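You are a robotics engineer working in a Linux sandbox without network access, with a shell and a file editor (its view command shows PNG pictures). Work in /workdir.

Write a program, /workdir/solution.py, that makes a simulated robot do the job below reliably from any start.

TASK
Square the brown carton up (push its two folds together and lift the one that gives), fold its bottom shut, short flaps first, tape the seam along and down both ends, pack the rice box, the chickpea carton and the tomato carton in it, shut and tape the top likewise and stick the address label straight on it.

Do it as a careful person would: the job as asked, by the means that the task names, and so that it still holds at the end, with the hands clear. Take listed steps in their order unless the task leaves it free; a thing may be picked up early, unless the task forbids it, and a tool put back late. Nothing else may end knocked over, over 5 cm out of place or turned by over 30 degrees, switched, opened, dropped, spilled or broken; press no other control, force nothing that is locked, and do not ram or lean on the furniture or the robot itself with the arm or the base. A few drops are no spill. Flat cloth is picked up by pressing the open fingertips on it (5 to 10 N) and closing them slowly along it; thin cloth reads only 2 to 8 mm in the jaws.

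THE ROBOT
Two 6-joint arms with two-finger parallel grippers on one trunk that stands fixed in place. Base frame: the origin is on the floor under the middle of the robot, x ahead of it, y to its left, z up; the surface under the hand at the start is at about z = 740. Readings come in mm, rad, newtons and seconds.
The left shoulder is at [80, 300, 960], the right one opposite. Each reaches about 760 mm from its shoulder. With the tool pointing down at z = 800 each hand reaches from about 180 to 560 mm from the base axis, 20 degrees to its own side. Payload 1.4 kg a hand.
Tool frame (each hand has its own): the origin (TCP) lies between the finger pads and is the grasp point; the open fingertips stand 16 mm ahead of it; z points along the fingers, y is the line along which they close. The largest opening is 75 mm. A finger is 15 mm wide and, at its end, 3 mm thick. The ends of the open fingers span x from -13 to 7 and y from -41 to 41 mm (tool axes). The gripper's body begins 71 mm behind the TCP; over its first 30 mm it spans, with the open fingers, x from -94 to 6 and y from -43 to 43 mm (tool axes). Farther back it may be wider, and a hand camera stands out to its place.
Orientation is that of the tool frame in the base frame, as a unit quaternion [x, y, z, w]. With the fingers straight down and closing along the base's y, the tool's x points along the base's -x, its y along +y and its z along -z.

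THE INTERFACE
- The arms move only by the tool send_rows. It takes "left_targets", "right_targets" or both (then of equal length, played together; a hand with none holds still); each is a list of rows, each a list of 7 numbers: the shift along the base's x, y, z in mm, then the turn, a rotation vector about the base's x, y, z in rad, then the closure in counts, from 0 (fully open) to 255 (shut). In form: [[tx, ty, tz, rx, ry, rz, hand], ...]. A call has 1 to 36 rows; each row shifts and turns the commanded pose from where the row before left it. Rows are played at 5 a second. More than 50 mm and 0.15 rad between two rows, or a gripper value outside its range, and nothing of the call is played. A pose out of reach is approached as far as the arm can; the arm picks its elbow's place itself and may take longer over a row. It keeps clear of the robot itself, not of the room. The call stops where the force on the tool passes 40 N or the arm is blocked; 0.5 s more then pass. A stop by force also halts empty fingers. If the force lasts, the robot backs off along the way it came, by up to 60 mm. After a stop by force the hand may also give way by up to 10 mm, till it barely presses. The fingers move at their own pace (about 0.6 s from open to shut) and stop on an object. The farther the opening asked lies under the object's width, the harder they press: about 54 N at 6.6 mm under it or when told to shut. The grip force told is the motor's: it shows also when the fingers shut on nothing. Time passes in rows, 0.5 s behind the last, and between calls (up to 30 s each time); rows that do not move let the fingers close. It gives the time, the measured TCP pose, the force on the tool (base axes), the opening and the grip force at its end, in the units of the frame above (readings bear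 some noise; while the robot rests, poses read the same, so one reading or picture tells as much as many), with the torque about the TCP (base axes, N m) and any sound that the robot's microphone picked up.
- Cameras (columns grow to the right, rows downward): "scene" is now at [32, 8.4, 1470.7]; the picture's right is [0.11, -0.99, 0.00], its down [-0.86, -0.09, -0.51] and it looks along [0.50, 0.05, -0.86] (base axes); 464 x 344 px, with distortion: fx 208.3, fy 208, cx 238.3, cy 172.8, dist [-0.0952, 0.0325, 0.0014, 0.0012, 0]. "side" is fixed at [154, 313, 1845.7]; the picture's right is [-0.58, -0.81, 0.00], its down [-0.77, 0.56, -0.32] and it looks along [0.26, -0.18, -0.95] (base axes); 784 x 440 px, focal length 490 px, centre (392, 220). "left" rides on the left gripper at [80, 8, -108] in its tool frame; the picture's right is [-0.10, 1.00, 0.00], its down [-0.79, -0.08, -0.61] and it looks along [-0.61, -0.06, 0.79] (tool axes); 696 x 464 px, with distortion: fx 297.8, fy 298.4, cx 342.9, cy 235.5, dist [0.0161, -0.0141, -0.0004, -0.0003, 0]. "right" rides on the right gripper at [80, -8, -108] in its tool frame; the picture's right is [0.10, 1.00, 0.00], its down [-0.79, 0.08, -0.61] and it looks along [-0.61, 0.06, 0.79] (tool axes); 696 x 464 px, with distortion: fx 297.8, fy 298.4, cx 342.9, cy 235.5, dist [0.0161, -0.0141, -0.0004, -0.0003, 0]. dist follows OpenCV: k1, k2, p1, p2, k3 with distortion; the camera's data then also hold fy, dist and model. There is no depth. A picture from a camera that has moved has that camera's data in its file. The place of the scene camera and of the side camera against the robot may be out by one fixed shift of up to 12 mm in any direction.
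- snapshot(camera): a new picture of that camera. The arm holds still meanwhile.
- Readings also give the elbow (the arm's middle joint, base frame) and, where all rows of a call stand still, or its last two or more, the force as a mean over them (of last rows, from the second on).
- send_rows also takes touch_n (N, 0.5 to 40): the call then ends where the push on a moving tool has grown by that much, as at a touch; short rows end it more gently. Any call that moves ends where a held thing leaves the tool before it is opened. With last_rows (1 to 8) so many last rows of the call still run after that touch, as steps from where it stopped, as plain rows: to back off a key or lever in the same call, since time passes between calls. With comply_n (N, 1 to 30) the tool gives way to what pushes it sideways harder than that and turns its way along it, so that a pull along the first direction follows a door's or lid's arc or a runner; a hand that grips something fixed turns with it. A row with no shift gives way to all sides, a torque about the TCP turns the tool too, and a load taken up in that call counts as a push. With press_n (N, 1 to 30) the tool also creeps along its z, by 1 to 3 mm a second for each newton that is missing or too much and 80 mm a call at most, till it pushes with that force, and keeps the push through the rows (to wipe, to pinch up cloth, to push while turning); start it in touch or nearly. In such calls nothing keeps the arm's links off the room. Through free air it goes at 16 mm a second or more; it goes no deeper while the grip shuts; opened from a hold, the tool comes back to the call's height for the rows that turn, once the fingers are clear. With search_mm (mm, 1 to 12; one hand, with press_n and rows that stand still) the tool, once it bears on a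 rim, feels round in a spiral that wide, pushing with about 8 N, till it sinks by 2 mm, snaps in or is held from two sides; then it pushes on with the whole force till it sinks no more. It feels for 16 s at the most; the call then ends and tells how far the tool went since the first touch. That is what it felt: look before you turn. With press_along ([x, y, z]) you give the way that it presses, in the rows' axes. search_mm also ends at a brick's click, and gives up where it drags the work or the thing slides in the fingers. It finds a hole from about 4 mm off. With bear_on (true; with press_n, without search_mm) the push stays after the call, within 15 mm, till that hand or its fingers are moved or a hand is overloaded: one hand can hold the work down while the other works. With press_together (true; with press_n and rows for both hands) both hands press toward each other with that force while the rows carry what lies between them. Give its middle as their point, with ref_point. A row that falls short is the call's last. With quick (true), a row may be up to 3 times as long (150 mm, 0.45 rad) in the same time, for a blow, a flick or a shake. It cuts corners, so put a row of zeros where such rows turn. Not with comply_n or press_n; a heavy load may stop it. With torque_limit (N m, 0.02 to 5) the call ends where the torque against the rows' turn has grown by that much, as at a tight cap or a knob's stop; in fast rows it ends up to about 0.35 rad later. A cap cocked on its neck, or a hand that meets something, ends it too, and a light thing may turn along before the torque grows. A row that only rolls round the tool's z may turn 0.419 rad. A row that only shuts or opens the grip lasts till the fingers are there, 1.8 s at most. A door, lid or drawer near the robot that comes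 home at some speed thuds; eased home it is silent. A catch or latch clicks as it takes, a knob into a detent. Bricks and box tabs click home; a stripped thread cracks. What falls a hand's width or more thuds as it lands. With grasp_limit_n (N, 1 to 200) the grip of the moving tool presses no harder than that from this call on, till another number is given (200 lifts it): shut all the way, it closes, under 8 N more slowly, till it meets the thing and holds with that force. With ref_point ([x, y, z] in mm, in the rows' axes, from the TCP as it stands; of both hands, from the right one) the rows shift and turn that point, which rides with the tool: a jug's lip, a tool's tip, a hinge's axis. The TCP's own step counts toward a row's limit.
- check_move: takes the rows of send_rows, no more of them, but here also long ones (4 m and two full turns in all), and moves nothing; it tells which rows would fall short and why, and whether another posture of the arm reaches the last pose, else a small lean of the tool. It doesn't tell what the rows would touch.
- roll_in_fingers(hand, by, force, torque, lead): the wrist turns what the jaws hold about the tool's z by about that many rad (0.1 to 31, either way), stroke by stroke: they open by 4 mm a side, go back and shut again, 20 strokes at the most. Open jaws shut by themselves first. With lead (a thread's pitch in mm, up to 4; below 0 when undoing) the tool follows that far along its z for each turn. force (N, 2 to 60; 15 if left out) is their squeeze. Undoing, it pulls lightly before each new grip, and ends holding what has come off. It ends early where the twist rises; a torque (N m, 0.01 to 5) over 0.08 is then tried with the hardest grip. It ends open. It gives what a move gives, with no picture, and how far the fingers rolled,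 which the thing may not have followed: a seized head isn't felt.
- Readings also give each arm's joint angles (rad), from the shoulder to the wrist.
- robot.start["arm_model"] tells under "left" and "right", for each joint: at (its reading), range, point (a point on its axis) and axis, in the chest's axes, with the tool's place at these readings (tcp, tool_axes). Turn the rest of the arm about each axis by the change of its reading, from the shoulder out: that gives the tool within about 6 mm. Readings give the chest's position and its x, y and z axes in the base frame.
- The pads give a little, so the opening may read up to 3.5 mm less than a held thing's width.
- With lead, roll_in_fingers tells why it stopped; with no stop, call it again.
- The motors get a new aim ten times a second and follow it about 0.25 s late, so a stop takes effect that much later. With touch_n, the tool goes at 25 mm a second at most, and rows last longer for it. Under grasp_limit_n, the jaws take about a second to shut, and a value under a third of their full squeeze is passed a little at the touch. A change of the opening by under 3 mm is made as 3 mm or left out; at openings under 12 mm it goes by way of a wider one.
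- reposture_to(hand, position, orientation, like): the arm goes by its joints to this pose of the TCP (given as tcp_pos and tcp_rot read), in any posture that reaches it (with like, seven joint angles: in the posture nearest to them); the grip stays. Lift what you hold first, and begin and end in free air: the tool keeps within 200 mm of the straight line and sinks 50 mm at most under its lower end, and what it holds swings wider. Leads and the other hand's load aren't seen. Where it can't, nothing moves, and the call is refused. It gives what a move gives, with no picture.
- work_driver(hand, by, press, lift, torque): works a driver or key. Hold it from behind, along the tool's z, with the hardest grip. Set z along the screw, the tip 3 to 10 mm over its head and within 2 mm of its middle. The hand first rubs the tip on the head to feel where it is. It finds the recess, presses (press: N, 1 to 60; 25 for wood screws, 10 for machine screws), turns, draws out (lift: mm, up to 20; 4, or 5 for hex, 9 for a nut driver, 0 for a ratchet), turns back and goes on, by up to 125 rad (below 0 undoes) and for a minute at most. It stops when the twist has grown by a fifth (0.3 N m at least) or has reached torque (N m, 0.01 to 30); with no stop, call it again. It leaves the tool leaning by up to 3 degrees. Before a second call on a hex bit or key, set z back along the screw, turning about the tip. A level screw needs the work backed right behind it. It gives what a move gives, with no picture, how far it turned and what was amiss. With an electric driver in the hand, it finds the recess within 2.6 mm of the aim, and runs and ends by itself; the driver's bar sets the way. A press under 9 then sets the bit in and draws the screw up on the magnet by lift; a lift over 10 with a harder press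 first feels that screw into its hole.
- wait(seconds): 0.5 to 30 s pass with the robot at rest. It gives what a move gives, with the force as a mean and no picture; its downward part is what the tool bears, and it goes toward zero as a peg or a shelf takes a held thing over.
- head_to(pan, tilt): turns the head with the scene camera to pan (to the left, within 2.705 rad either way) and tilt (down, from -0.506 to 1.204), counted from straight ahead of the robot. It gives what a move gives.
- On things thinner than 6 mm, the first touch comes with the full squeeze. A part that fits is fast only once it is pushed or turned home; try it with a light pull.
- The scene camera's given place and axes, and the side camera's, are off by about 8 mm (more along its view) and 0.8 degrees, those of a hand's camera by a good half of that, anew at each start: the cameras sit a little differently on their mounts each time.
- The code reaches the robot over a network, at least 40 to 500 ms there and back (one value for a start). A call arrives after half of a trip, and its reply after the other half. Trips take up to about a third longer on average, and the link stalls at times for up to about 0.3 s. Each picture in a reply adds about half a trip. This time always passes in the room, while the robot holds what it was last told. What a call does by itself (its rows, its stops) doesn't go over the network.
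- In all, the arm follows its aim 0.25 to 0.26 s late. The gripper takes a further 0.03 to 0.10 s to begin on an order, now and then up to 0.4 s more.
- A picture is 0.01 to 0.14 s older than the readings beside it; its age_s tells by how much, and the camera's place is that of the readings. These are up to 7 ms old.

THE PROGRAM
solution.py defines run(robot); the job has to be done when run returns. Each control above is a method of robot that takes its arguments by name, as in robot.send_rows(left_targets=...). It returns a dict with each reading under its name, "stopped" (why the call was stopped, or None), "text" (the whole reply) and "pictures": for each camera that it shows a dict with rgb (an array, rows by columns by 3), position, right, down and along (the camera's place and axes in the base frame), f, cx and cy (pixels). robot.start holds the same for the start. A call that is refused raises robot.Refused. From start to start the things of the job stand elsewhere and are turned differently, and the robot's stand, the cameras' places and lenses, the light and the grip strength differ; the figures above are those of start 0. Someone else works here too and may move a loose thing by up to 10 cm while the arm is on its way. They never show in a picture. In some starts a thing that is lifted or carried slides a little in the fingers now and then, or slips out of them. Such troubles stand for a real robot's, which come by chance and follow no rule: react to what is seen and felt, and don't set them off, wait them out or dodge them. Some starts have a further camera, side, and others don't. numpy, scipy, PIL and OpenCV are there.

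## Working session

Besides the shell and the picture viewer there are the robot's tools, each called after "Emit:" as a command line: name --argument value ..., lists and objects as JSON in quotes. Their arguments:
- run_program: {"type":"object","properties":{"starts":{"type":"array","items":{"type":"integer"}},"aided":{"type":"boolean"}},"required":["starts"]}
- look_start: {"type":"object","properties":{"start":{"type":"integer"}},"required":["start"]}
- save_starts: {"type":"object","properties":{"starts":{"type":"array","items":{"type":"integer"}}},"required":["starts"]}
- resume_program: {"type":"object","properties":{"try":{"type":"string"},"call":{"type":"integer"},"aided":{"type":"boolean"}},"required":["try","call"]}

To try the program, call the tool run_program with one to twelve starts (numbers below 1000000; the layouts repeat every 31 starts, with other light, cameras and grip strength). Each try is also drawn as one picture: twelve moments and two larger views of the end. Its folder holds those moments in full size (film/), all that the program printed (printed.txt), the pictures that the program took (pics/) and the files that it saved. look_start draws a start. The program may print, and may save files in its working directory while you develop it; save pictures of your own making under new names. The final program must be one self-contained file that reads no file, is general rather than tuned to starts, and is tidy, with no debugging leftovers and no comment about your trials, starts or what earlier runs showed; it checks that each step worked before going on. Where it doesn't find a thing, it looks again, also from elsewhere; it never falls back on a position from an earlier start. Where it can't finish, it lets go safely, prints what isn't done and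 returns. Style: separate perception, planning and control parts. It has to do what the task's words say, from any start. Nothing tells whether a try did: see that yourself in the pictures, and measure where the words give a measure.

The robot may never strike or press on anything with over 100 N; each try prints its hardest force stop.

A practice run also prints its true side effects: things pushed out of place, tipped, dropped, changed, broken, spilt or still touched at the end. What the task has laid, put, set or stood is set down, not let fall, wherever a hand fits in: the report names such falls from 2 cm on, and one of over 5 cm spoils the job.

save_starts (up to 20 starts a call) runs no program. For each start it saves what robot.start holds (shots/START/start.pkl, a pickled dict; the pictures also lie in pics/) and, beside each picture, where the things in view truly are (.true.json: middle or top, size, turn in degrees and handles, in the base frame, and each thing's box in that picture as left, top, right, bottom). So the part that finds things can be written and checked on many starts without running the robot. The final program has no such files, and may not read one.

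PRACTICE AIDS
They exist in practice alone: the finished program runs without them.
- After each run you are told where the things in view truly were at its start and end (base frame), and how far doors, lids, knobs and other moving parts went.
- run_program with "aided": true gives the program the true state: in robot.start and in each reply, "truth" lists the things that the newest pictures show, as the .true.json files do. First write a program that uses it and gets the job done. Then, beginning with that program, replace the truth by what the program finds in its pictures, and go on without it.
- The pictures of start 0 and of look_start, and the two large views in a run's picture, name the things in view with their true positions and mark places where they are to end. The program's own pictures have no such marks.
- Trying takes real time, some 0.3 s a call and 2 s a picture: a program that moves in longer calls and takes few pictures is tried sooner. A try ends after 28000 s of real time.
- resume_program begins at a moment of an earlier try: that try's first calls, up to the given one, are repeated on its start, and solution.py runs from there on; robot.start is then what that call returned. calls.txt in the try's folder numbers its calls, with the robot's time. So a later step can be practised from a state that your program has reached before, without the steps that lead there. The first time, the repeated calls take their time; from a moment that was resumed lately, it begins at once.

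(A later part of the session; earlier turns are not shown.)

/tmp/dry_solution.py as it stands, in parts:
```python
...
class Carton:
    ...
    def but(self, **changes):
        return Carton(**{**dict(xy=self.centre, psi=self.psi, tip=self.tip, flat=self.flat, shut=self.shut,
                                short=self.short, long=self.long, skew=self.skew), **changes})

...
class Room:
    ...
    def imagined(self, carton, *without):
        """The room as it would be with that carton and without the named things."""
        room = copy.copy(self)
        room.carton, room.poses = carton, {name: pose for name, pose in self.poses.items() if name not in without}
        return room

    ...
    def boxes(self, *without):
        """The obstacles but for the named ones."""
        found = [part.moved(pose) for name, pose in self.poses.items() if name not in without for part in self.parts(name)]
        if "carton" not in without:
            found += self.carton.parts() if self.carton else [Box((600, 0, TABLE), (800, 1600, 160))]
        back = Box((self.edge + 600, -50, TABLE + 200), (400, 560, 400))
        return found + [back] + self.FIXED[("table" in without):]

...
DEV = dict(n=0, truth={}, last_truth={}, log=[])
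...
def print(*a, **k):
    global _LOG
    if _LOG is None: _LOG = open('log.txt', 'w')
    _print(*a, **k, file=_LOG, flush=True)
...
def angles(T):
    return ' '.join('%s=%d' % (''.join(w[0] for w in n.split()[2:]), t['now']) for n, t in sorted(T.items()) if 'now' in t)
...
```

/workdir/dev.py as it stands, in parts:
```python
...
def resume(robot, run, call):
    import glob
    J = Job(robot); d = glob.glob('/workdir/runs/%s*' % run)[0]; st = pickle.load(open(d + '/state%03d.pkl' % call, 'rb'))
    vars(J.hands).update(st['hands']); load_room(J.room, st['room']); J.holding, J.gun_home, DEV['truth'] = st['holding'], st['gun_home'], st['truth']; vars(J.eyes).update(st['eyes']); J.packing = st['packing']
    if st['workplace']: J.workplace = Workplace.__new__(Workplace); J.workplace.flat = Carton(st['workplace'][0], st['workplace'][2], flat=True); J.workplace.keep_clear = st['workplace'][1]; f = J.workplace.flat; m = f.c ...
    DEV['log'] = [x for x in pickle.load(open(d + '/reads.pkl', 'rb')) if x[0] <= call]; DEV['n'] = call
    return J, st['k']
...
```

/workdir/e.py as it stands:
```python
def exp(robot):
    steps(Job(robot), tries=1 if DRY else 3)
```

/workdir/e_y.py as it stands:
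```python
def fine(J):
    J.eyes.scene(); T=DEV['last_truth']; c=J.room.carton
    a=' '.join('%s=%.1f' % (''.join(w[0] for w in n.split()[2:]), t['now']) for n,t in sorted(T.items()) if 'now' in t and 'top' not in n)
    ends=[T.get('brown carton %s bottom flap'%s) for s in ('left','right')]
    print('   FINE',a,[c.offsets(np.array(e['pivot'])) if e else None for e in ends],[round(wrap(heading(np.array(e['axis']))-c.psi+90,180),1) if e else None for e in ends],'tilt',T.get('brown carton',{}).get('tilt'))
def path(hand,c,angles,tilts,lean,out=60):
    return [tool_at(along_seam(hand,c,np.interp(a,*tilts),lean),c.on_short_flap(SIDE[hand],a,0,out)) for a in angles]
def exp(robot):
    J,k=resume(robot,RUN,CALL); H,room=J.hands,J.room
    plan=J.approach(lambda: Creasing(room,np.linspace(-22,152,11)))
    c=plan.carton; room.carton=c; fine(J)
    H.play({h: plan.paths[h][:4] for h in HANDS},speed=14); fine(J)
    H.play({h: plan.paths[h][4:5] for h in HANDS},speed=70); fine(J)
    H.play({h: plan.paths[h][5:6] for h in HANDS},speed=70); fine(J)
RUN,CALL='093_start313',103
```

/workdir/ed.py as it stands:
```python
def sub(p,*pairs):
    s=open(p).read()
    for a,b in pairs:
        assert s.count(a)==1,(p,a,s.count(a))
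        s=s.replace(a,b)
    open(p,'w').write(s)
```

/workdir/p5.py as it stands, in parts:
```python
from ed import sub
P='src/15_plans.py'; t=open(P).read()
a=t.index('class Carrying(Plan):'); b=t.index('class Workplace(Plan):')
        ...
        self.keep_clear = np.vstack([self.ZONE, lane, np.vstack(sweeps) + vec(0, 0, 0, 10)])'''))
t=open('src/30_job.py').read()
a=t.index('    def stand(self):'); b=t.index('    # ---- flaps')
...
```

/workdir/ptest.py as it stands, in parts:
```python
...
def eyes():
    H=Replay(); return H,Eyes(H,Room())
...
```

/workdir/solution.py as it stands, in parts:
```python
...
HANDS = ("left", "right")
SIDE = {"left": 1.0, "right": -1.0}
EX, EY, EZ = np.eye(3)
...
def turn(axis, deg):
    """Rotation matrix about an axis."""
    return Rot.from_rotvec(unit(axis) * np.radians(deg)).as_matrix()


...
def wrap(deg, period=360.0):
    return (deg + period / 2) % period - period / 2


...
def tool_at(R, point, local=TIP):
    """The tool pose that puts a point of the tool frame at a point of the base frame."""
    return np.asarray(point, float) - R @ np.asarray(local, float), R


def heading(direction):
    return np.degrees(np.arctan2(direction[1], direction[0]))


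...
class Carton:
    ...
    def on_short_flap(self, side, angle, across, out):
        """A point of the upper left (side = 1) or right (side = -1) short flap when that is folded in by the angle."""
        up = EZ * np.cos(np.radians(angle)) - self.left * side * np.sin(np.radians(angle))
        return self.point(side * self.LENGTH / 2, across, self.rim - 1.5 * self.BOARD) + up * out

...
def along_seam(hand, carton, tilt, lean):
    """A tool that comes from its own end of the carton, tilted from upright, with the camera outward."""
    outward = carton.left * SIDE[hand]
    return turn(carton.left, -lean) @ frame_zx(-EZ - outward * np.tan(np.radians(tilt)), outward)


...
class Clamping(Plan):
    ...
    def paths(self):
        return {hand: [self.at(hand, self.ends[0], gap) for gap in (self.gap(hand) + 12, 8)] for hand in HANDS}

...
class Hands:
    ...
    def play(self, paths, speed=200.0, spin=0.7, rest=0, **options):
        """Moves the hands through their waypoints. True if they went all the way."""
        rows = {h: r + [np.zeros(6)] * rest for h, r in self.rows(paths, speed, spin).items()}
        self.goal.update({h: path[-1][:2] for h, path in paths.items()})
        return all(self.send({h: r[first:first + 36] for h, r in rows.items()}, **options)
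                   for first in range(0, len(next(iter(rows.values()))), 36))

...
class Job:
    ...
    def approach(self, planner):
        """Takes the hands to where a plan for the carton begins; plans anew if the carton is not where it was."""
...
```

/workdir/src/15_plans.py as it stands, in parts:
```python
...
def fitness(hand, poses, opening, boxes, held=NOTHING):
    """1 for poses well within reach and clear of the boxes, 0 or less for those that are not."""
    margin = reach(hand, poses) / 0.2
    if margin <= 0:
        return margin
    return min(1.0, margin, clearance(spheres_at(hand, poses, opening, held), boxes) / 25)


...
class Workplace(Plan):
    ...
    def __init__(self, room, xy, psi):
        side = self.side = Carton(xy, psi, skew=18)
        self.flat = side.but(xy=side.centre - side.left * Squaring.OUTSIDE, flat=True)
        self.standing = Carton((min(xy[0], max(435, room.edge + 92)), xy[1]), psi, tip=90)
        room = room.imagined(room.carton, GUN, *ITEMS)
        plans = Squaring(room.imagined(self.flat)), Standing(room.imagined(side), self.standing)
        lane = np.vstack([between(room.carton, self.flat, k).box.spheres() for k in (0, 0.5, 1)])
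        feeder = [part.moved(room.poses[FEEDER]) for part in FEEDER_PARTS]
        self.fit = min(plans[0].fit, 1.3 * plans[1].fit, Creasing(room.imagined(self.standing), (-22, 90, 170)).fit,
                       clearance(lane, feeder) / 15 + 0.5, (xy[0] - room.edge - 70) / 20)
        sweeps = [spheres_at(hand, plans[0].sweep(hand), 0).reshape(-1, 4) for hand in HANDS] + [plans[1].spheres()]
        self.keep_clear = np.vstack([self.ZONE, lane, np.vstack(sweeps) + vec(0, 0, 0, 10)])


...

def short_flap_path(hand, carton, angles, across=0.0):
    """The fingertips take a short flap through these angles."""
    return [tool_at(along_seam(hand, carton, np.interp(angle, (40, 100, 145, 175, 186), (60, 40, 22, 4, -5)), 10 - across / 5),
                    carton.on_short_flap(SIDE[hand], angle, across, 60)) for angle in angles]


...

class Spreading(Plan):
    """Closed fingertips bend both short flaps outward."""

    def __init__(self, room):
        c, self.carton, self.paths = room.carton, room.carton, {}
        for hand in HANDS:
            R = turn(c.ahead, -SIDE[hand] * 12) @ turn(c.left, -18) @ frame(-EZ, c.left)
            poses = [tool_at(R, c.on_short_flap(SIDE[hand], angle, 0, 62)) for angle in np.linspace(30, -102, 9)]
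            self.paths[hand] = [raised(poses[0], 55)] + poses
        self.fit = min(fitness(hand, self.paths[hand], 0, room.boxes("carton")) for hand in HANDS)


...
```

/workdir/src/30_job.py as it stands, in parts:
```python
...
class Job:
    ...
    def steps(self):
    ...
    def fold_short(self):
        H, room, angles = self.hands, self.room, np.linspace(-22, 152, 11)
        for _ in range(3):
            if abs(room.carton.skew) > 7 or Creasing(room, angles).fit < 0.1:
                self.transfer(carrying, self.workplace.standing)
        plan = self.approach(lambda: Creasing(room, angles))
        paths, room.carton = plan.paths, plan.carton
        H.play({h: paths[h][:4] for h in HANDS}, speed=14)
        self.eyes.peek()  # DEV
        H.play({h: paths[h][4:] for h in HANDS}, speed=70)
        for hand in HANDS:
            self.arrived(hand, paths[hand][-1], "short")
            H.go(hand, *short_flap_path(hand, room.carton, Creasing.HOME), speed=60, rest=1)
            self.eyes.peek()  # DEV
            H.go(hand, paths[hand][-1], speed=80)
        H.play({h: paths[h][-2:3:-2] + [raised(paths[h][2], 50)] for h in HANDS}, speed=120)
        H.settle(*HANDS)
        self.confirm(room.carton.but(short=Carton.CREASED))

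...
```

```bash
cd /workdir; python3 - <<'EOF'
s=open('e_y.py').read()
i=s.index('def path')
s=s[:i]+'''def path(hand,c,angles,t0=76,bias=3,out=62):
    return [tool_at(turn(EZ,bias*np.interp(a,(45,100),(1,0)))@along_seam(hand,c,np.interp(a,(10,45,100),(t0,55,40)),np.interp(a,(45,100),(0,10))),c.on_short_flap(SIDE[hand],a,0,out)) for a in angles]
class Cr(Plan):
    opening=72.0
    def __init__(s,room):
        s.carton=room.carton
        s.paths={h:path(h,s.carton,(-22,-5,12,30,47,65)) for h in HANDS}
def exp(robot):
    J,k=resume(robot,RUN,CALL); H,room=J.hands,J.room
    plan=J.approach(lambda: Cr(room))
    fine(J)
    H.play({h: plan.paths[h][:4] for h in HANDS},speed=SPEED); fine(J)
    H.play({h: plan.paths[h][4:6] for h in HANDS},speed=70); fine(J)
SPEED=30
import sys
RUN,CALL='093_start313',103
'''
s=s.replace("round(wrap(heading(np.array(e['axis']))-c.psi+90,180),1)","round(float(wrap(heading(np.array(e['axis']))-c.psi+90,180)),1)")
open('e_y.py','w').write(s)
EOF
cat > ey.sh <<'EOF'
#!/bin/bash
cd /workdir; cat src/*.py dev.py e_y.py > solution.py; [ -n "$1" ] && echo "RUN,CALL='$1',$2" >> solution.py; [ -n "$3" ] && echo "$3" >> solution.py; true
EOF
cat > last.sh <<'EOF'
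#!/bin/bash
cd /workdir; d=$(ls -d runs/* | sort | tail -1); echo $d; grep -v picture $d/log.txt | sed -E 's/ +/ /g; s/array//g' | cut -c1-${2:-230} | tail -${1:-7}; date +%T
EOF
chmod +x ey.sh last.sh; ./ey.sh
```

```text
(no output)
```

Emit:
resume_program --try "093_start313" --call 103 --aided true

```text
start 313: the program ran to its end; ended at 237 s after 10 calls; force stops 0; side effects: kit carton left bottom is still touched; kit carton right bottom is still touched; picture: runs/096_start313/film.png
truly, at the start (base frame, mm): brown carton middle [481.0, 167.0, 742.0], turned -76.0 degrees; rice box middle [457.0, 514.0, 760.0], turned -101.0 degrees; brown carton inside top [438.0, 156.0, 828.0], turned -76.0 degrees; chickpea carton middle [455.0, 362.0, 761.0], turned 11.0 degrees; tomato carton middle [554.0, -406.0, 759.0], turned 161.0 degrees; address label middle [583.0, 406.0, 815.0], turned -94.0 degrees; brown carton back bottom flap middle [432.0, -21.0, 752.0], turned to 0.0 degrees (shut 90.0, open 0.0); brown carton right bottom flap middle [445.0, -54.0, 745.0], turned to -0.0 degrees (shut 90.0, open 0.0); brown carton front bottom flap middle [390.0, 144.0, 742.0], turned to 0.0 degrees (shut 90.0, open 0.0); brown carton left bottom flap middle [385.0, 179.0, 749.0], turned to 0.0 degrees (shut 90.0, open 0.0); brown carton back wall middle [523.0, 3.0, 752.0], turned to 178.0 degrees (shut 90.0, open 0.0); brown carton left wall middle [472.0, 201.0, 749.0], turned to 2.0 degrees (shut 90.0, open 0.0); brown carton left top flap middle [559.0, 224.0, 749.0], turned to 0.0 degrees (shut 90.0, open 0.0); red tape gun middle [514.0, -251.0, 769.0], turned 2.0 degrees; brown carton back top flap middle [614.0, 26.0,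 752.0], turned to 0.0 degrees (shut 90.0, open 0.0); label feeder middle [609.0, 404.0, 777.0], turned -94.0 degrees
truly, at the end (base frame, mm): brown carton middle [351.0, -3.0, 876.0], turned -92.0 degrees; rice box middle [457.0, 514.0, 760.0], turned -101.0 degrees; brown carton inside top [437.0, -6.0, 921.0], turned -92.0 degrees; chickpea carton middle [377.0, 357.0, 761.0], turned 43.0 degrees; tomato carton middle [381.0, -483.0, 759.0], turned 163.0 degrees; address label middle [583.0, 406.0, 815.0], turned -94.0 degrees; brown carton left bottom flap middle [441.0, 76.0, 937.0], turned to 70.9 degrees (shut 90.0, open 0.0); brown carton right bottom flap middle [434.0, -87.0, 940.0], turned to 66.6 degrees (shut 90.0, open 0.0); brown carton left wall middle [442.0, 117.0, 876.0], turned to 91.3 degrees (shut 90.0, open 0.0); brown carton right wall middle [433.0, -126.0, 876.0], turned to 91.2 degrees (shut 90.0, open 0.0); brown carton front bottom flap middle [351.0, -3.0, 970.0], turned to 0.1 degrees (shut 90.0, open 0.0); brown carton back bottom flap middle [524.0, -6.0, 970.0], turned to 0.0 degrees (shut 90.0, open 0.0); brown carton back wall middle [524.0, -6.0, 876.0], turned to 88.8 degrees (shut 90.0, open 0.0); brown carton left top flap middle [442.0, 117.0, 787.0], turned to 0.0 degrees (shut 90.0, open 0.0); brown carton right top flap middle [433.0, -126.0, 787.0], turned to -0.0 degrees (shut 90.0, open 0.0); brown carton back top flap middle [524.0, -6.0, 783.0], turned to 0.7 degrees (shut 90.0, open 0.0)
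truly, parts that move: brown carton back bottom flap turns from 90 (shut) to 0 (open) degrees: 0 at the start, 0 to 0 on the way, 0 at the end; brown carton right bottom flap turns from 90 (shut) to 0 (open) degrees: -0 at the start, -0 to 66.6 on the way, 66.6 at the end; brown carton front bottom flap turns from 90 (shut) to 0 (open) degrees: 0 at the start, 0 to 0.1 on the way, 0.1 at the end; brown carton left bottom flap turns from 90 (shut) to 0 (open) degrees: 0 at the start, 0 to 70.9 on the way, 70.9 at the end; brown carton back wall turns from 90 (shut) to 0 (open) degrees: 178 at the start, 88.7 to 178 on the way, 88.8 at the end; brown carton left wall turns from 90 (shut) to 0 (open) degrees: 2 at the start, 2 to 91.3 on the way, 91.3 at the end; brown carton left top flap turns from 90 (shut) to 0 (open) degrees: 0 at the start, 0 to 0 on the way, 0 at the end; brown carton back top flap turns from 90 (shut) to 0 (open) degrees: 0 at the start, 0 to 0.8 on the way, 0.7 at the end
```

```bash
cd /workdir; ./last.sh 6; ./ey.sh 093_start318 100
```

```text
runs/096_start313
 moved=False tip 90 [439. -1.9] 87.0 skew -2 (8908 0.82 0.91) (8908 0.82 0.91) ERR [1.5 1.3] -1.0 miss 1 bbf=0 btf=0 bw=88 fbf=0 lbf=0 ltf=0 lw=91 rbf=0 rtf=0 rw=91
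 FINE bbf=0.0 bw=88.7 fbf=0.1 lbf=0.0 lw=91.3 rbf=0.0 rw=91.3 [([120.2, -0.5, -4.8]), ([-123.1, -0.7, -4.8])] [1.4, 1.4] tilt 90
110 t234.8 | l [442 101 984] e[1.7 4. 1. ] r[0 -1 0] F[-1 4 3] o71.5 | r [434 -105 984] e[-0.3 -3.2 0.7] r[-1 0 0] F[-2 -4 0] o71.8 
 FINE bbf=0.0 bw=88.7 fbf=0.1 lbf=27.4 lw=91.3 rbf=28.2 rw=91.3 [([119.1, -1.5, -4.8]), ([-124. , 0.3, -4.8])] [2.0, 2.0] tilt 90
112 t236.6 | l [440 73 960] e[2.5 0.6 3.8] r[-1 -1 0] F[2 3 4] o71.5 | r [434 -77 960] e[-1.7 -2.6 1.6] r[0 0 0] F[1 -4 3] o71.8 
 FINE bbf=0.0 bw=88.8 fbf=0.1 lbf=70.8 lw=91.3 rbf=66.5 rw=91.2 [([119.1, -1.5, -4.8]), ([-124. , 0.3, -4.8])] [2.0, 2.0] tilt 90
07:04:32
```

Emit:
resume_program --try "093_start318" --call 100 --aided true

```text
start 318: the program ran to its end; ended at 213 s after 4 calls; force stops 0; side effects: none; picture: runs/097_start318/film.png
truly, at the start (base frame, mm): brown carton middle [524.0, 119.0, 742.0], turned -90.0 degrees; rice box middle [455.0, 478.0, 760.0], turned 22.0 degrees; brown carton inside top [479.0, 119.0, 828.0], turned -90.0 degrees; chickpea carton middle [489.0, 337.0, 761.0], turned -74.0 degrees; tomato carton middle [451.0, -393.0, 759.0], turned 164.0 degrees; address label middle [649.0, 341.0, 815.0], turned -67.0 degrees; brown carton back bottom flap middle [431.0, -52.0, 752.0], turned to 0.0 degrees (shut 90.0, open 0.0); brown carton left bottom flap middle [433.0, 153.0, 749.0], turned to 0.0 degrees (shut 90.0, open 0.0); brown carton right bottom flap middle [435.0, -87.0, 745.0], turned to -0.0 degrees (shut 90.0, open 0.0); brown carton front bottom flap middle [430.0, 118.0, 742.0], turned to 0.0 degrees (shut 90.0, open 0.0); brown carton left wall middle [523.0, 154.0, 749.0], turned to 2.0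 degrees (shut 90.0, open 0.0); brown carton back wall middle [525.0, -51.0, 752.0], turned to 178.0 degrees (shut 90.0, open 0.0); brown carton left top flap middle [613.0, 155.0, 749.0], turned to 0.0 degrees (shut 90.0, open 0.0); brown carton front top flap middle [618.0, 120.0, 742.0], turned to 0.0 degrees (shut 90.0, open 0.0); brown carton back top flap middle [619.0, -50.0, 752.0], turned to 0.0 degrees (shut 90.0, open 0.0); red tape gun middle [552.0, -242.0, 769.0], turned -4.0 degrees
truly, at the end (base frame, mm): brown carton middle [345.0, 0.0, 876.0], turned -85.0 degrees; rice box middle [455.0, 478.0, 760.0], turned 22.0 degrees; brown carton inside top [432.0, 7.0, 921.0], turned -85.0 degrees; chickpea carton middle [356.0, 579.0, 761.0], turned -77.0 degrees; tomato carton middle [376.0, -473.0, 759.0], turned 166.0 degrees; address label middle [649.0, 341.0, 815.0], turned -67.0 degrees; brown carton left bottom flap middle [422.0, 121.0, 966.0], turned to 0.0 degrees (shut 90.0, open 0.0); brown carton right bottom flap middle [442.0, -122.0, 966.0], turned to 0.0 degrees (shut 90.0, open 0.0); brown carton right wall middle [442.0, -122.0, 876.0], turned to 85.2 degrees (shut 90.0, open 0.0); brown carton left wall middle [422.0, 121.0, 876.0], turned to 85.2 degrees (shut 90.0, open 0.0); brown carton back bottom flap middle [519.0, 0.0, 970.0], turned to 0.0 degrees (shut 90.0, open 0.0); brown carton front bottom flap middle [345.0, 0.0, 970.0], turned to 0.1 degrees (shut 90.0, open 0.0); brown carton back wall middle [519.0, 0.0, 876.0], turned to 94.8 degrees (shut 90.0, open 0.0); brown carton right top flap middle [442.0, -122.0, 787.0], turned to -0.0 degrees (shut 90.0, open 0.0); brown carton left top flap middle [422.0, 121.0, 787.0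], turned to 0.0 degrees (shut 90.0, open 0.0); brown carton back top flap middle [519.0, 0.0, 783.0], turned to 0.3 degrees (shut 90.0, open 0.0)
truly, parts that move: brown carton back bottom flap turns from 90 (shut) to 0 (open) degrees: 0 at the start, 0 to 0 on the way, 0 at the end; brown carton left bottom flap turns from 90 (shut) to 0 (open) degrees: 0 at the start, 0 to 0 on the way, 0 at the end; brown carton right bottom flap turns from 90 (shut) to 0 (open) degrees: -0 at the start, -0 to -0 on the way, 0 at the end; brown carton front bottom flap turns from 90 (shut) to 0 (open) degrees: 0 at the start, 0 to 0.1 on the way, 0.1 at the end; brown carton left wall turns from 90 (shut) to 0 (open) degrees: 2 at the start, 2 to 135 on the way, 85.2 at the end; brown carton back wall turns from 90 (shut) to 0 (open) degrees: 178 at the start, 45 to 178 on the way, 94.8 at the end; brown carton left top flap turns from 90 (shut) to 0 (open) degrees: 0 at the start, 0 to 0 on the way, 0 at the end; brown carton front top flap turns from 90 (shut) to 0 (open) degrees: 0 at the start, 0 to 0.2 on the way, -0 at the end
```

```bash
cd /workdir; ./last.sh 6
```

```text
runs/097_start318
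 H.move(hand, path[0])
 ~~~~~~^^^^^^^^^^^^^^^
 File "solution.py", line 1801, in move
 raise Failure("the %s hand was held up on its way" % hand)
<run_path>.Failure: the right hand was held up on its way

07:09:30
```

```bash
cd /workdir; ./last.sh 20 330
```

```text
runs/097_start318
 plan Cr 1.0
101 t201.1 | l [416 155 985] e[-0. -1. -1.] r[0 0 0] F[1 1 0] o72.4 
102 t209.2 | r [479 -221 927] e[1. -1.6 -0.4] r[0 0 0] F[0 1 -1] o72.1 
103 t211.9 | r [488 -170 964] e[0. 0. 0.] r[0 0 0] F[2 1 0] o72.1 right OUT: row 10 (row 10: joint 4 at its end; short by 19.0 mm and 0.07 rad)
104 t212.9 | r [489 -165 968] e[0. 0. 0.] r[0 0 0] F[-1 1 0] o72.1 right OUT: row 2 (row 2: joint 4, 6 at its end; short by 18.0 mm and 0.07 rad)
!!! Traceback (most recent call last):
 File "solution.py", line 2753, in run
 try: exp(robot)
 ~~~^^^^^^^
 File "solution.py", line 2769, in exp
 plan=J.approach(lambda: Cr(room))
 File "solution.py", line 2054, in approach
 H.move(hand, path[0])
 ~~~~~~^^^^^^^^^^^^^^^
 File "solution.py", line 1801, in move
 raise Failure("the %s hand was held up on its way" % hand)
<run_path>.Failure: the right hand was held up on its way

07:09:39
```

```bash
cd /workdir; cat dryall.sh; grep -h "workplace" runs/088*/log.txt runs/093*/log.txt runs/07*/log.txt | sort | uniq -c | sort -rn | head -20; ls /tmp/dry* 2>/dev/null | head -5; cat dry.py | head -60
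```

```text
#!/bin/bash
cd /workdir; cat src/*.py dev.py e.py > /tmp/dry_solution.py
one(){ OMP_NUM_THREADS=1 OPENBLAS_NUM_THREADS=1 python3 dry.py $1 > /tmp/dryout_$1.txt 2>&1; }
export -f one
echo ${@:-$(seq 0 30)} | tr ' ' '\n' | xargs -P2 -I{} bash -c 'one {}'
for i in ${@:-$(seq 0 30)}; do python3 - $i <<'P'
import sys,re
t=open('/tmp/dryout_%s.txt'%sys.argv[1]).read()
low=[f'{a}{b}' for a,b in re.findall(r'plan (\w+) (-?[\d.]+)',t) if float(b)<0.4]
last=re.findall(r'step (\d+)',t)
print(sys.argv[1],'step',last[-1:] ,re.findall(r'edge (\d+)',t),re.findall(r'workplace (\[.*?\])',t),'moves',t.count('Moving'),low,re.findall(r'!!! (\w+\(.*\))\n',t)[:1] or (t[-200:] if '!!!' in t or 'Error' in t else ''),[l[:70] for l in t.split('\n') if re.match(r'\d+ \{',l) and not re.match(r"\d+ \{'(left|right) table': \(-[0-9],",l) and 'REACH\': ((0.0' not in l and '((-0.01), 1,' not in l and '((-0.02), 1,' not in l])
P
done
     43    workplace [472. -25.  90.]
      8    workplace [380. -25.  90.]
      7    workplace [420. -25.  90.]
      5    workplace [400. -25.  90.]
      4    workplace [382.2   0.1  95. ]
      3     self.transfer(carrying, self.workplace.standing)
      1    workplace [455. -25.  90.]
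      1    workplace [440. -25.  90.]
      1     self.transfer(lambda: Standing(room, self.workplace.standing))
/tmp/dry1.txt
/tmp/dry_solution.py
/tmp/dryall.txt
/tmp/dryout_0.txt
/tmp/dryout_1.txt
# kinematic dry run of solution.py
import sys,os,pickle,json,glob,numpy as np
src=open('/tmp/dry_solution.py').read()
D='/tmp/dry'+sys.argv[1]; os.makedirs(D,exist_ok=True); os.chdir(D)
G={'__name__':'sol'}; exec(compile(src,'solution.py','exec'),G)
Rot=G['Rot']; Box=G['Box']; turn=G['turn']; EZ=G['EZ']; vec=G['vec']
def truth(i):
    T={}
    for f in glob.glob(f'/workdir/shots/{i}/pics/*.true.json'):
        for t in json.load(open(f))['things']: T[t['name']]=t
    return T
class Fake:
    class Refused(Exception): pass
    def __init__(s,i,state=None):
        s.start=pickle.load(open(f'/workdir/shots/{i}/start.pkl','rb')); s.T=truth(i); s.start['truth']=list(s.T.values())
        if 'red tape gun' not in s.T or 'brown carton' not in s.T:
            o=truth(20 if i!=29 else i)
            if 'red tape gun' not in s.T: s.T['red tape gun']=dict(o['red tape gun'],centre=[520,-260,769.]); s.start['truth']=list(s.T.values())
        if state: s.start.update(state)
        for o in os.environ.get('OBS','').split():
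            n,v=o.split(':'); v=[float(x) for x in v.split(',')]
            for k,t in s.T.items():
                if n in k: t['centre'][:2]=v[:2]; t['yaw']=v[2]
        s.o={k:v for k,v in s.start.items() if k not in('pictures',)}; s.n=0; s.floor={}
        s.M={h:G['ArmModel'](h) for h in G['HANDS']}; T=s.T
        s.obs={n[:4]:Box(T[n]['centre'],T[n]['size'],T[n]['yaw']) for n in('rice box','chickpea carton','tomato carton')}
        l=T['address label']; Rl=turn(EZ,l['yaw']); s.obs['feeder']=Box(np.array(l['centre'])+Rl[:,1]*26-EZ*38,[120,118,75],l['yaw'])
        if 'red tape gun' in T:
            g=T['red tape gun']; Rg=turn(EZ,g['yaw']); gc=np.array(g['centre'])
            s.obs['roll']=Box(gc+Rg@vec(36,7.5,0),[100,100,58],Rg); s.obs['handle']=Box(gc+Rg@vec(-89,-17,0),[128,24,36],Rg)
        s.obs['table']=Box([800,0,640],[1100,2000,200],0); s.obs['beam']=Box([0,0,835],[260,900,80],0)
    def pose(s,h): return np.array(s.o[h+'_tcp_pos']),Rot.from_quat(s.o[h+'_tcp_rot']).as_matrix()
    def send_rows(s,left_targets=None,right_targets=None,**k):
        s.n+=1; rows={h:r for h,r in(('left',left_targets),('right',right_targets)) if r}; worst={}; s.o['stopped']=None; s.o['text']=''
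        for i in range(len(next(iter(rows.values())))):
            sp={}
            for h in G['HANDS']:
                p,R=s.pose(h)
                if h in rows:
                    r=rows[h][i]; assert np.linalg.norm(r[:3])<=50 and np.linalg.norm(r[3:6])<=0.15 or k.get('quick')
                    r=np.array(r); ref=s.pose('right')[0]+k['ref_point'] if 'ref_point' in k and i==0 and h=='left' else locals().get('ref')
                    if 'ref_point' in k: p=ref+Rot.from_rotvec(r[3:6]).as_matrix()@(p-ref); ref=ref+(r[:3] if h=='right' else 0)
                    p=p+r[:3]; R=Rot.from_rotvec(r[3:6]).as_matrix()@R
                    want=75*(1-r[6]/255)
                    if 'grasp_limit_n' in k: s.floor[h]=s.width if i==0 else s.floor[h]; s.width=0
                    elif want>0: s.floor[h]=0
                    s.o[h+'_opening']=max(want,s.floor.get(h,0))
                sp[h]=G['spheres_at'](h,[(p,R)],s.o[h+'_opening'])[0]
                if h in rows:
                    low=np.min(sp[h][:,2]-sp[h][:,3])-740
                    if 'touch_n' in k and low<0 and r[2]<0: p=p-EZ*low; s.o['stopped']='touch'; sp[h]=G['spheres_at'](h,[(p,R)],s.o[h+'_opening'])[0]
                    s.o[h+'_tcp_pos']=list(p); s.o[h+'_tcp_rot']=list(Rot.from_matrix(R).as_quat())
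                    q,m=s.M[h].solve(p,R)
                    if m<0.03 and m<worst.get(h+' REACH',(9,))[0]: worst[h+' REACH']=(round(m,2),i,np.round(q,2).tolist(),np.round(p).tolist())
                    for n,b in list(s.obs.items())[3:4]+list(s.obs.items())[-2:]:
                        c=G['clearance'](sp[h],[b])
                        if c<(-1 if n=='table' else 5) and c<worst.get(h+' '+n,(99,))[0]: worst[h+' '+n]=(round(c),i)
            g=G['gap_between'](sp['left'],sp['right'])
            if g<15 and g<worst.get('hands',(99,))[0]: worst['hands']=(round(g),i)
            if s.o['stopped']: break
```

```bash
cd /workdir; cp -r src src_v12; python3 - <<'EOF'
from ed import sub
s=open('src/15_plans.py').read()
i=s.index('def short_flap_path'); j=s.index('class Spreading')
s=s[:i]+'''def short_flap_path(hand, carton, angles, across=0.0, first=(60, 10, 0)):
    """The fingertips take a short flap through these angles. first: the tool's tilt, lean and swing at the upright flap."""
    def tool(angle):
        tilt = np.interp(angle, (10, 40, 100, 145, 175, 186), (first[0], 60, 40, 22, 4, -5))
        lean, swing = (np.interp(angle, (45, 100), ends) for ends in zip(first[1:], (10, 0)))
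        return turn(EZ, swing) @ along_seam(hand, carton, tilt, lean - across / 5)

    return [tool_at(tool(angle), carton.on_short_flap(SIDE[hand], angle, across, 60)) for angle in angles]


class Creasing(Plan):
    """The fingertips fold both short flaps in, from the first angle to the last. The limp carton would rather fall flat:
    they meet it wide open, nearly level so as not to slide, and turned a little against its spring."""
    HOME = (170, 186)  # folded right against the wall, a flap springs back to level

    def __init__(self, room, angles, right_across=0.0):
        c, self.paths, boxes = room.carton, {}, room.boxes("carton")
        self.opening, self.carton = 72.0 * c.limp, c.but(psi=c.psi - 0.8 * max(c.skew, 0), skew=0)
        firsts = list(itertools.product((76, 72, 68, 60), (0, 5), (2,))) if c.limp else [(60, 10, 0)]
        for hand, across in zip(HANDS, (0.0, right_across)):
            aside = (c.left - self.carton.left) * SIDE[hand] * c.LENGTH / 2

            def score(first):
                self.paths[hand] = [(p + aside * np.interp(angle, (0, 35), (1, 0)), R) for angle, (p, R) in
                                    zip(angles, short_flap_path(hand, self.carton, angles, across, first))]
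                return fitness(hand, self.paths[hand], self.opening, boxes)

            fits = {first: score(first) for first in firsts}
            first = next((first for first in firsts if fits[first] > 0.3), max(firsts, key=fits.get))
            self.fit = min(self.fit, score(first))
            print('      first', first)  # DEV


'''+s[j:]
s=s.replace("Creasing(room.imagined(self.standing), (-22, 90, 170)).fit","2 * Creasing(room.imagined(self.standing), (-22, 90, 170)).fit")
open('src/15_plans.py','w').write(s)
sub('src/30_job.py',("H.play({h: paths[h][:4] for h in HANDS}, speed=14)","H.play({h: paths[h][:4] for h in HANDS}, speed=30)"))
s=open('e_y.py').read()
i=s.index('def path')
s=s[:i]+'''def exp(robot):
    J,k=resume(robot,RUN,CALL); H,room=J.hands,J.room
    J.eyes.peek=lambda: fine(J)
    steps(J,4,4,0.5)
'''
open('e_y.py','w').write(s)
EOF
./ey.sh 093_start318 100
```

```text
(no output)
```

Emit:
resume_program --try "093_start318" --call 100 --aided true

```text
start 318: the program ran to its end; ended at 194 s after 0 calls; force stops 0; side effects: none; picture: runs/098_start318/film.png
truly, at the start (base frame, mm): brown carton middle [524.0, 119.0, 742.0], turned -90.0 degrees; rice box middle [455.0, 478.0, 760.0], turned 22.0 degrees; brown carton inside top [479.0, 119.0, 828.0], turned -90.0 degrees; chickpea carton middle [489.0, 337.0, 761.0], turned -74.0 degrees; tomato carton middle [451.0, -393.0, 759.0], turned 164.0 degrees; address label middle [649.0, 341.0, 815.0], turned -67.0 degrees; brown carton back bottom flap middle [431.0, -52.0, 752.0], turned to 0.0 degrees (shut 90.0, open 0.0); brown carton left bottom flap middle [433.0, 153.0, 749.0], turned to 0.0 degrees (shut 90.0, open 0.0); brown carton right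 bottom flap middle [435.0, -87.0, 745.0], turned to -0.0 degrees (shut 90.0, open 0.0); brown carton front bottom flap middle [430.0, 118.0, 742.0], turned to 0.0 degrees (shut 90.0, open 0.0); brown carton left wall middle [523.0, 154.0, 749.0], turned to 2.0 degrees (shut 90.0, open 0.0); brown carton back wall middle [525.0, -51.0, 752.0], turned to 178.0 degrees (shut 90.0, open 0.0); brown carton left top flap middle [613.0, 155.0, 749.0], turned to 0.0 degrees (shut 90.0, open 0.0); brown carton front top flap middle [618.0, 120.0, 742.0], turned to 0.0 degrees (shut 90.0, open 0.0); brown carton back top flap middle [619.0, -50.0, 752.0], turned to 0.0 degrees (shut 90.0, open 0.0); red tape gun middle [552.0, -242.0, 769.0], turned -4.0 degrees
truly, at the end (base frame, mm): brown carton middle [345.0, 0.0, 876.0], turned -85.0 degrees; rice box middle [455.0, 478.0, 760.0], turned 22.0 degrees; brown carton inside top [432.0, 7.0, 921.0], turned -85.0 degrees; chickpea carton middle [356.0, 579.0, 761.0], turned -77.0 degrees; tomato carton middle [376.0, -473.0, 759.0], turned 166.0 degrees; address label middle [649.0, 341.0, 815.0], turned -67.0 degrees; brown carton right wall middle [442.0, -122.0, 876.0], turned to 85.2 degrees (shut 90.0, open 0.0); brown carton left wall middle [422.0, 121.0, 876.0], turned to 85.2 degrees (shut 90.0, open 0.0); brown carton left top flap middle [422.0, 121.0, 787.0], turned to 0.0 degrees (shut 90.0, open 0.0); brown carton right top flap middle [442.0, -122.0, 787.0], turned to -0.0 degrees (shut 90.0, open 0.0); brown carton right bottom flap middle [442.0, -122.0, 966.0], turned to 0.0 degrees (shut 90.0, open 0.0); brown carton left bottom flap middle [422.0, 121.0, 966.0], turned to 0.0 degrees (shut 90.0, open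 0.0); brown carton back wall middle [519.0, 0.0, 876.0], turned to 94.8 degrees (shut 90.0, open 0.0); brown carton front top flap middle [345.0, 0.0, 783.0], turned to -0.0 degrees (shut 90.0, open 0.0); brown carton back top flap middle [519.0, 0.0, 783.0], turned to 0.3 degrees (shut 90.0, open 0.0); brown carton back bottom flap middle [519.0, 0.0, 970.0], turned to 0.0 degrees (shut 90.0, open 0.0)
truly, parts that move: brown carton back bottom flap turns from 90 (shut) to 0 (open) degrees: 0 at the start, 0 to 0 on the way, 0 at the end; brown carton left bottom flap turns from 90 (shut) to 0 (open) degrees: 0 at the start, 0 to 0 on the way, 0 at the end; brown carton right bottom flap turns from 90 (shut) to 0 (open) degrees: -0 at the start, -0 to -0 on the way, 0 at the end; brown carton front bottom flap turns from 90 (shut) to 0 (open) degrees: 0 at the start, 0 to 0 on the way, 0 at the end; brown carton left wall turns from 90 (shut) to 0 (open) degrees: 2 at the start, 2 to 85.2 on the way, 85.2 at the end; brown carton back wall turns from 90 (shut) to 0 (open) degrees: 178 at the start, 94.8 to 178 on the way, 94.8 at the end; brown carton left top flap turns from 90 (shut) to 0 (open) degrees: 0 at the start, 0 to 0 on the way, 0 at the end; brown carton front top flap turns from 90 (shut) to 0 (open) degrees: 0 at the start, 0 to 0 on the way, -0 at the end
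```

```bash
cd /workdir; ./last.sh 26
```

```text
runs/098_start318
!!! Traceback (most recent call last):
 File "solution.py", line 2765, in run
 try: exp(robot)
 ~~~^^^^^^^
 File "solution.py", line 2775, in exp
 steps(J,4,4,0.5)
 ~~~~~^^^^^^^^^^^
 File "solution.py", line 2761, in steps
 mark(J, k, name); J.persist(step, tries)
 ~~~~^^^^^^^^^^^^
 File "solution.py", line 2751, in mark
 pickle.dump(st, open('state%03d.pkl' % DEV['n'], 'wb')); print('=== MARK', DEV['n'], 'step', k, label, 't', round(J.hands.read['clock']))
 ~~~~~~~~~~~^^^^^^^^^^^^^^^^^^^^^^^^^^^^^^^^^^^^^^^^^^^^
AttributeError: Can't get local object 'exp.<locals>.<lambda>'

07:10:47
```

```bash
cd /workdir; sed -i 's/    J.eyes.peek=lambda: fine(J)/    Eyes.peek=lambda s: fine(J)/' e_y.py; ./ey.sh 093_start318 100
```

```text
(no output)
```

Emit:
resume_program --try "093_start318" --call 100 --aided true

```text
start 318: the program ran to its end; ended at 228 s after 15 calls; force stops 0; side effects: none; picture: runs/099_start318/film.png
truly, at the start (base frame, mm): brown carton middle [524.0, 119.0, 742.0], turned -90.0 degrees; rice box middle [455.0, 478.0, 760.0], turned 22.0 degrees; brown carton inside top [479.0, 119.0, 828.0], turned -90.0 degrees; chickpea carton middle [489.0, 337.0, 761.0], turned -74.0 degrees; tomato carton middle [451.0, -393.0, 759.0], turned 164.0 degrees; address label middle [649.0, 341.0, 815.0], turned -67.0 degrees; brown carton back bottom flap middle [431.0, -52.0, 752.0], turned to 0.0 degrees (shut 90.0, open 0.0); brown carton left bottom flap middle [433.0, 153.0, 749.0], turned to 0.0 degrees (shut 90.0, open 0.0); brown carton right bottom flap middle [435.0, -87.0, 745.0], turned to -0.0 degrees (shut 90.0, open 0.0); brown carton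 front bottom flap middle [430.0, 118.0, 742.0], turned to 0.0 degrees (shut 90.0, open 0.0); brown carton left wall middle [523.0, 154.0, 749.0], turned to 2.0 degrees (shut 90.0, open 0.0); brown carton back wall middle [525.0, -51.0, 752.0], turned to 178.0 degrees (shut 90.0, open 0.0); brown carton left top flap middle [613.0, 155.0, 749.0], turned to 0.0 degrees (shut 90.0, open 0.0); brown carton front top flap middle [618.0, 120.0, 742.0], turned to 0.0 degrees (shut 90.0, open 0.0); brown carton back top flap middle [619.0, -50.0, 752.0], turned to 0.0 degrees (shut 90.0, open 0.0); red tape gun middle [552.0, -242.0, 769.0], turned -4.0 degrees
truly, at the end (base frame, mm): brown carton middle [346.0, -12.0, 876.0], turned -86.0 degrees; rice box middle [455.0, 478.0, 760.0], turned 22.0 degrees; brown carton inside top [433.0, -6.0, 921.0], turned -86.0 degrees; chickpea carton middle [356.0, 579.0, 761.0], turned -77.0 degrees; tomato carton middle [376.0, -473.0, 759.0], turned 166.0 degrees; address label middle [649.0, 341.0, 815.0], turned -67.0 degrees; brown carton right bottom flap middle [440.0, -90.0, 909.0], turned to 108.9 degrees (shut 90.0, open 0.0); brown carton left bottom flap middle [426.0, 71.0, 909.0], turned to 108.8 degrees (shut 90.0, open 0.0); brown carton back bottom flap middle [520.0, -7.0, 970.0], turned to 0.0 degrees (shut 90.0, open 0.0); brown carton right wall middle [441.0, -131.0, 876.0], turned to 87.6 degrees (shut 90.0, open 0.0); brown carton left wall middle [425.0, 112.0, 876.0], turned to 87.6 degrees (shut 90.0, open 0.0); brown carton front bottom flap middle [346.0, -12.0, 970.0], turned to 0.1 degrees (shut 90.0, open 0.0); brown carton back wall middle [520.0, -7.0, 876.0], turned to 92.4 degrees (shut 90.0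, open 0.0); brown carton right top flap middle [441.0, -131.0, 787.0], turned to -0.0 degrees (shut 90.0, open 0.0); brown carton left top flap middle [425.0, 112.0, 787.0], turned to 0.0 degrees (shut 90.0, open 0.0); brown carton back top flap middle [519.0, -7.0, 783.0], turned to 0.4 degrees (shut 90.0, open 0.0)
truly, parts that move: brown carton back bottom flap turns from 90 (shut) to 0 (open) degrees: 0 at the start, 0 to 0 on the way, 0 at the end; brown carton left bottom flap turns from 90 (shut) to 0 (open) degrees: 0 at the start, 0 to 172 on the way, 108.8 at the end; brown carton right bottom flap turns from 90 (shut) to 0 (open) degrees: -0 at the start, -0 to 172 on the way, 108.9 at the end; brown carton front bottom flap turns from 90 (shut) to 0 (open) degrees: 0 at the start, 0 to 0.1 on the way, 0.1 at the end; brown carton left wall turns from 90 (shut) to 0 (open) degrees: 2 at the start, 2 to 89.2 on the way, 87.6 at the end; brown carton back wall turns from 90 (shut) to 0 (open) degrees: 178 at the start, 90.8 to 178 on the way, 92.4 at the end; brown carton left top flap turns from 90 (shut) to 0 (open) degrees: 0 at the start, 0 to 0 on the way, 0 at the end; brown carton front top flap turns from 90 (shut) to 0 (open) degrees: 0 at the start, 0 to 0.4 on the way, 0.4 at the end
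```

```bash
cd /workdir; ./last.sh 26;  ./ey.sh 093_start315 100
```

```text
runs/099_start318
=== MARK 100 step 4 fold the short bottom flaps t 194
 first (76, 0, 2)
 first (76, 0, 2)
 first (76, 0, 2)
 first (76, 0, 2)
 first (76, 0, 2)
 first (76, 0, 2)
 first (76, 0, 2)
 first (76, 0, 2)
 plan Creasing 0.33
101 t202.5 | l [420 154 983] e[1.2 -0.9 -0.7] r[0 0 0] F[1 1 0] o72.4 
102 t210.6 | r [446 -166 978] e[0.2 -0.5 -1.1] r[0 0 0] F[1 -1 0] o72.1 
103 t211.4 | r [446 -160 983] e[0.6 -0.7 -0.9] r[0 0 0] F[3 0 -1] o72.1 
 moved=False tip 90 [433.5 -2.4] 95.8 skew 6 (5429 0.77 0.86) (5424 0.77 0.83) ERR [ 1.6 -3.1] 2.6 miss 5 bbf=0 bw=94 fbf=0 ftf=0 lbf=0 ltf=0 lw=85 rbf=0 rtf=0 rw=85
105 t214.9 | l [429 101 982] e[-0.7 4.2 -0.9] r[1 0 0] F[-3 6 2] o72.4 | r [437 -107 982] e[2. -5.4 -1.8] r[-1 0 0] F[1 -4 3] o72.1 
 FINE bbf=0.0 bw=90.8 fbf=0.1 lbf=29.8 lw=89.2 rbf=29.8 rw=89.2 [([121.1, -6. , -4.8]), ([-122.1, 6.8, -4.8])] [2.5, 2.5] tilt 90
107 t218.6 | l [429 93 885] e[2.3 -7.6 2.8] r[-1 0 0] F[-1 -1 2] o72.4 | r [432 -99 885] e[1.3 7.8 3.7] r[3 0 0] F[-2 1 0] o72.1 
108 t220.2 | l [428 121 878] e[2.7 -11.8 -0.6] r[-3 -1 0] F[-2 -2 0] o72.4 
 FINE bbf=0.0 bw=91.4 fbf=0.1 lbf=172.0 lw=88.6 rbf=158.8 rw=88.6 [([126.1, -3.9, -4.8]), ([-117.1, 5.9, -1.8])] [1.3, 1.3] tilt 90
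110 t221.8 | l [429 93 885] e[1.3 -4.4 1.8] r[-1 0 0] F[2 -2 1] o72.4 
111 t223.4 | r [432 -127 878] e[2.2 13.8 -1.9] r[4 -1 0] F[-2 3 0] o72.1 
 FINE bbf=0.0 bw=92.8 fbf=0.1 lbf=157.7 lw=87.2 rbf=172.0 rw=87.2 [([113.1, -7.2, -4.8]), ([-131.1, 6.7, -4.8])] [0.7, 0.7] tilt 90
113 t224.8 | r [432 -99 885] e[0.6 3.4 1.4] r[1 0 0] F[1 1 1] o72.1 
114 t227.5 | l [424 118 1036] e[1.7 1.7 -0.3] r[1 0 0] F[1 2 1] o72.4 | r [442 -124 1036] e[-0.9 -1.5 -0.4] r[0 0 0] F[-2 2 -1] o72.1 
 C=0 tip 90 [434.3 -9.9] 93.4 (5370 0.83 0.81) ERR [1.3 0. ] 0.2 miss 2 bbf=0 btf=0 bw=92 fbf=0 lbf=108 ltf=0 lw=87 rbf=108 rtf=0 rw=87
=== MARK 115 step 5 end t 228
07:12:10
```

Emit:
resume_program --try "093_start315" --call 100 --aided true

```text
start 315: the program ran to its end; ended at 225 s after 16 calls; force stops 0; side effects: none; picture: runs/100_start315/film.png
truly, at the start (base frame, mm): brown carton middle [442.0, -9.0, 742.0], turned -84.0 degrees; rice box middle [426.0, 395.0, 760.0], turned -98.0 degrees; brown carton inside top [397.0, -14.0, 828.0], turned -84.0 degrees; chickpea carton middle [429.0, 188.0, 761.0], turned -163.0 degrees; tomato carton middle [405.0, -550.0, 759.0], turned 141.0 degrees; address label middle [659.0, 227.0, 815.0], turned -99.0 degrees; brown carton back bottom flap middle [367.0, -188.0, 752.0], turned to 0.0 degrees (shut 90.0, open 0.0); brown carton left bottom flap middle [348.0, 16.0, 749.0], turned to 0.0 degrees (shut 90.0, open 0.0); brown carton left wall middle [438.0, 26.0, 749.0], turned to 2.0 degrees (shut 90.0, open 0.0); brown carton front bottom flap middle [348.0, -19.0, 742.0], turned to 0.0 degrees (shut 90.0, open 0.0); brown carton back wall middle [460.0, -178.0, 752.0], turned to 178.0 degrees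 (shut 90.0, open 0.0); brown carton left top flap middle [527.0, 36.0, 749.0], turned to 0.0 degrees (shut 90.0, open 0.0); brown carton front top flap middle [535.0, 2.0, 742.0], turned to 0.0 degrees (shut 90.0, open 0.0); brown carton back top flap middle [553.0, -167.0, 752.0], turned to 0.0 degrees (shut 90.0, open 0.0); label feeder middle [684.0, 223.0, 777.0], turned -99.0 degrees; red tape gun middle [504.0, -390.0, 769.0], turned 12.0 degrees
truly, at the end (base frame, mm): brown carton middle [350.0, 21.0, 876.0], turned -95.0 degrees; rice box middle [426.0, 395.0, 760.0], turned -98.0 degrees; brown carton inside top [437.0, 14.0, 921.0], turned -95.0 degrees; chickpea carton middle [592.0, 378.0, 761.0], turned -167.0 degrees; tomato carton middle [337.0, -522.0, 759.0], turned 139.0 degrees; address label middle [659.0, 227.0, 815.0], turned -99.0 degrees; brown carton left bottom flap middle [442.0, 91.0, 910.0], turned to 108.2 degrees (shut 90.0, open 0.0); brown carton right bottom flap middle [431.0, -70.0, 910.0], turned to 108.2 degrees (shut 90.0, open 0.0); brown carton left wall middle [447.0, 132.0, 876.0], turned to 87.6 degrees (shut 90.0, open 0.0); brown carton back bottom flap middle [523.0, 0.0, 970.0], turned to 0.0 degrees (shut 90.0, open 0.0); brown carton right wall middle [426.0, -111.0, 876.0], turned to 87.6 degrees (shut 90.0, open 0.0); brown carton front bottom flap middle [349.0, 21.0, 970.0], turned to -1.4 degrees (shut 90.0, open 0.0); brown carton back wall middle [523.0, 0.0, 876.0], turned to 92.4 degrees (shut 90.0, open 0.0); brown carton left top flap middle [447.0, 131.0, 787.0], turned to 1.2 degrees (shut 90.0, open 0.0); brown carton back top flap middle [522.0, 0.0, 783.0], turned to 0.7 degrees (shut 90.0, open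 0.0); brown carton front top flap middle [351.0, 21.0, 783.0], turned to 0.8 degrees (shut 90.0, open 0.0)
truly, parts that move: brown carton back bottom flap turns from 90 (shut) to 0 (open) degrees: 0 at the start, 0 to 0 on the way, 0 at the end; brown carton left bottom flap turns from 90 (shut) to 0 (open) degrees: 0 at the start, 0 to 172 on the way, 108.2 at the end; brown carton left wall turns from 90 (shut) to 0 (open) degrees: 2 at the start, 2 to 135 on the way, 87.6 at the end; brown carton front bottom flap turns from 90 (shut) to 0 (open) degrees: 0 at the start, -1.5 to 0.5 on the way, -1.4 at the end; brown carton back wall turns from 90 (shut) to 0 (open) degrees: 178 at the start, 45 to 178 on the way, 92.4 at the end; brown carton left top flap turns from 90 (shut) to 0 (open) degrees: 0 at the start, 0 to 3.8 on the way, 1.2 at the end; brown carton front top flap turns from 90 (shut) to 0 (open) degrees: 0 at the start, 0 to 1.1 on the way, 0.8 at the end; brown carton back top flap turns from 90 (shut) to 0 (open) degrees: 0 at the start, -1.2 to 0.7 on the way, 0.7 at the end
```

```bash
cd /workdir; ./last.sh 26
```

```text
runs/100_start315
 first (76, 0, 2)
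 first (76, 0, 2)
 first (76, 0, 2)
 first (76, 0, 2)
 first (76, 0, 2)
 first (76, 0, 2)
 first (76, 0, 2)
 first (76, 0, 2)
 plan Creasing 0.88
101 t198.0 | l [433 194 978] e[-1.1 -1. -2.4] r[0 0 0] F[2 2 1] o72.7 
102 t199.9 | l [449 163 983] e[-1.2 -0.3 -1. ] r[0 0 0] F[2 1 0] o72.7 
103 t207.9 | r [435 -171 968] e[0.6 0.1 -2.3] r[0 0 0] F[1 -1 0] o72.0 
104 t209.3 | r [434 -152 983] e[0.5 -1.3 -1.3] r[0 0 0] F[2 -1 0] o72.0 
 moved=False tip 90 [441.9 4. ] 86.2 skew -5 (5429 0.82 0.95) (5429 0.82 0.95) ERR [3.2 4.5] -0.7 miss 2 bbf=0 btf=0 bw=87 fbf=0 ftf=0 lbf=0 ltf=1 lw=92 rbf=0 rw=92
106 t212.8 | l [446 110 982] e[1.9 5.1 -1.9] r[1 0 1] F[0 6 2] o72.7 | r [436 -98 982] e[0.3 -2. -0.2] r[0 0 0] F[0 -5 3] o72.0 
 FINE bbf=0.0 bw=89.2 fbf=0.5 lbf=30.5 lw=90.8 rbf=30.8 [([123.3, -3. , -4.8]), ([-120. , -2.1, -4.8])] [1.3, 1.3] tilt 90
108 t216.4 | l [444 102 885] e[1.9 -8.1 3.8] r[-2 0 0] F[2 -3 3] o72.5 | r [434 -90 885] e[2.6 8.4 3.6] r[2 -1 0] F[-1 2 0] o72.0 
109 t218.0 | l [445 130 878] e[2.7 -15.1 -0.4] r[-5 0 0] F[-2 -4 -1] o72.7 
 FINE bbf=0.0 bw=91.4 fbf=-1.5 lbf=172.0 lw=88.6 [([133.3, -2.5, -4.8]), None] [-1.5, None] tilt 90
111 t219.4 | l [444 102 885] e[0.6 -3.8 1.9] r[-1 0 0] F[1 -2 1] o72.7 
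112 t221.0 | r [432 -118 878] e[3.8 16. 1.6] r[4 -1 0] F[-1 3 3] o72.0 
 FINE bbf=0.0 bw=94.1 fbf=-1.5 lbf=161.5 lw=85.9 rbf=172.0 [([121.3, -2.8, 2.2]), ([-122.1, -4. , -4.8])] [-4.4, -4.4] tilt 90
114 t222.4 | r [434 -90 885] e[2.1 5.8 2.6] r[1 -1 0] F[2 2 0] o72.0 
115 t225.1 | l [447 127 1036] e[-0.4 1.2 -0.3] r[0 0 0] F[-2 -2 0] o72.7 | r [436 -116 1036] e[-2.4 1.4 -0.2] r[0 0 0] F[2 0 1] o72.0 
 C=0 tip 90 [439.8 12.7] 84.9 (5396 0.87 0.86) ERR [3.4 2.1] 0.4 miss 2 bbf=0 btf=0 bw=92 fbf=-1 ftf=0 lbf=108 ltf=1 lw=87 rbf=108
=== MARK 116 step 5 end t 225
07:16:59
```

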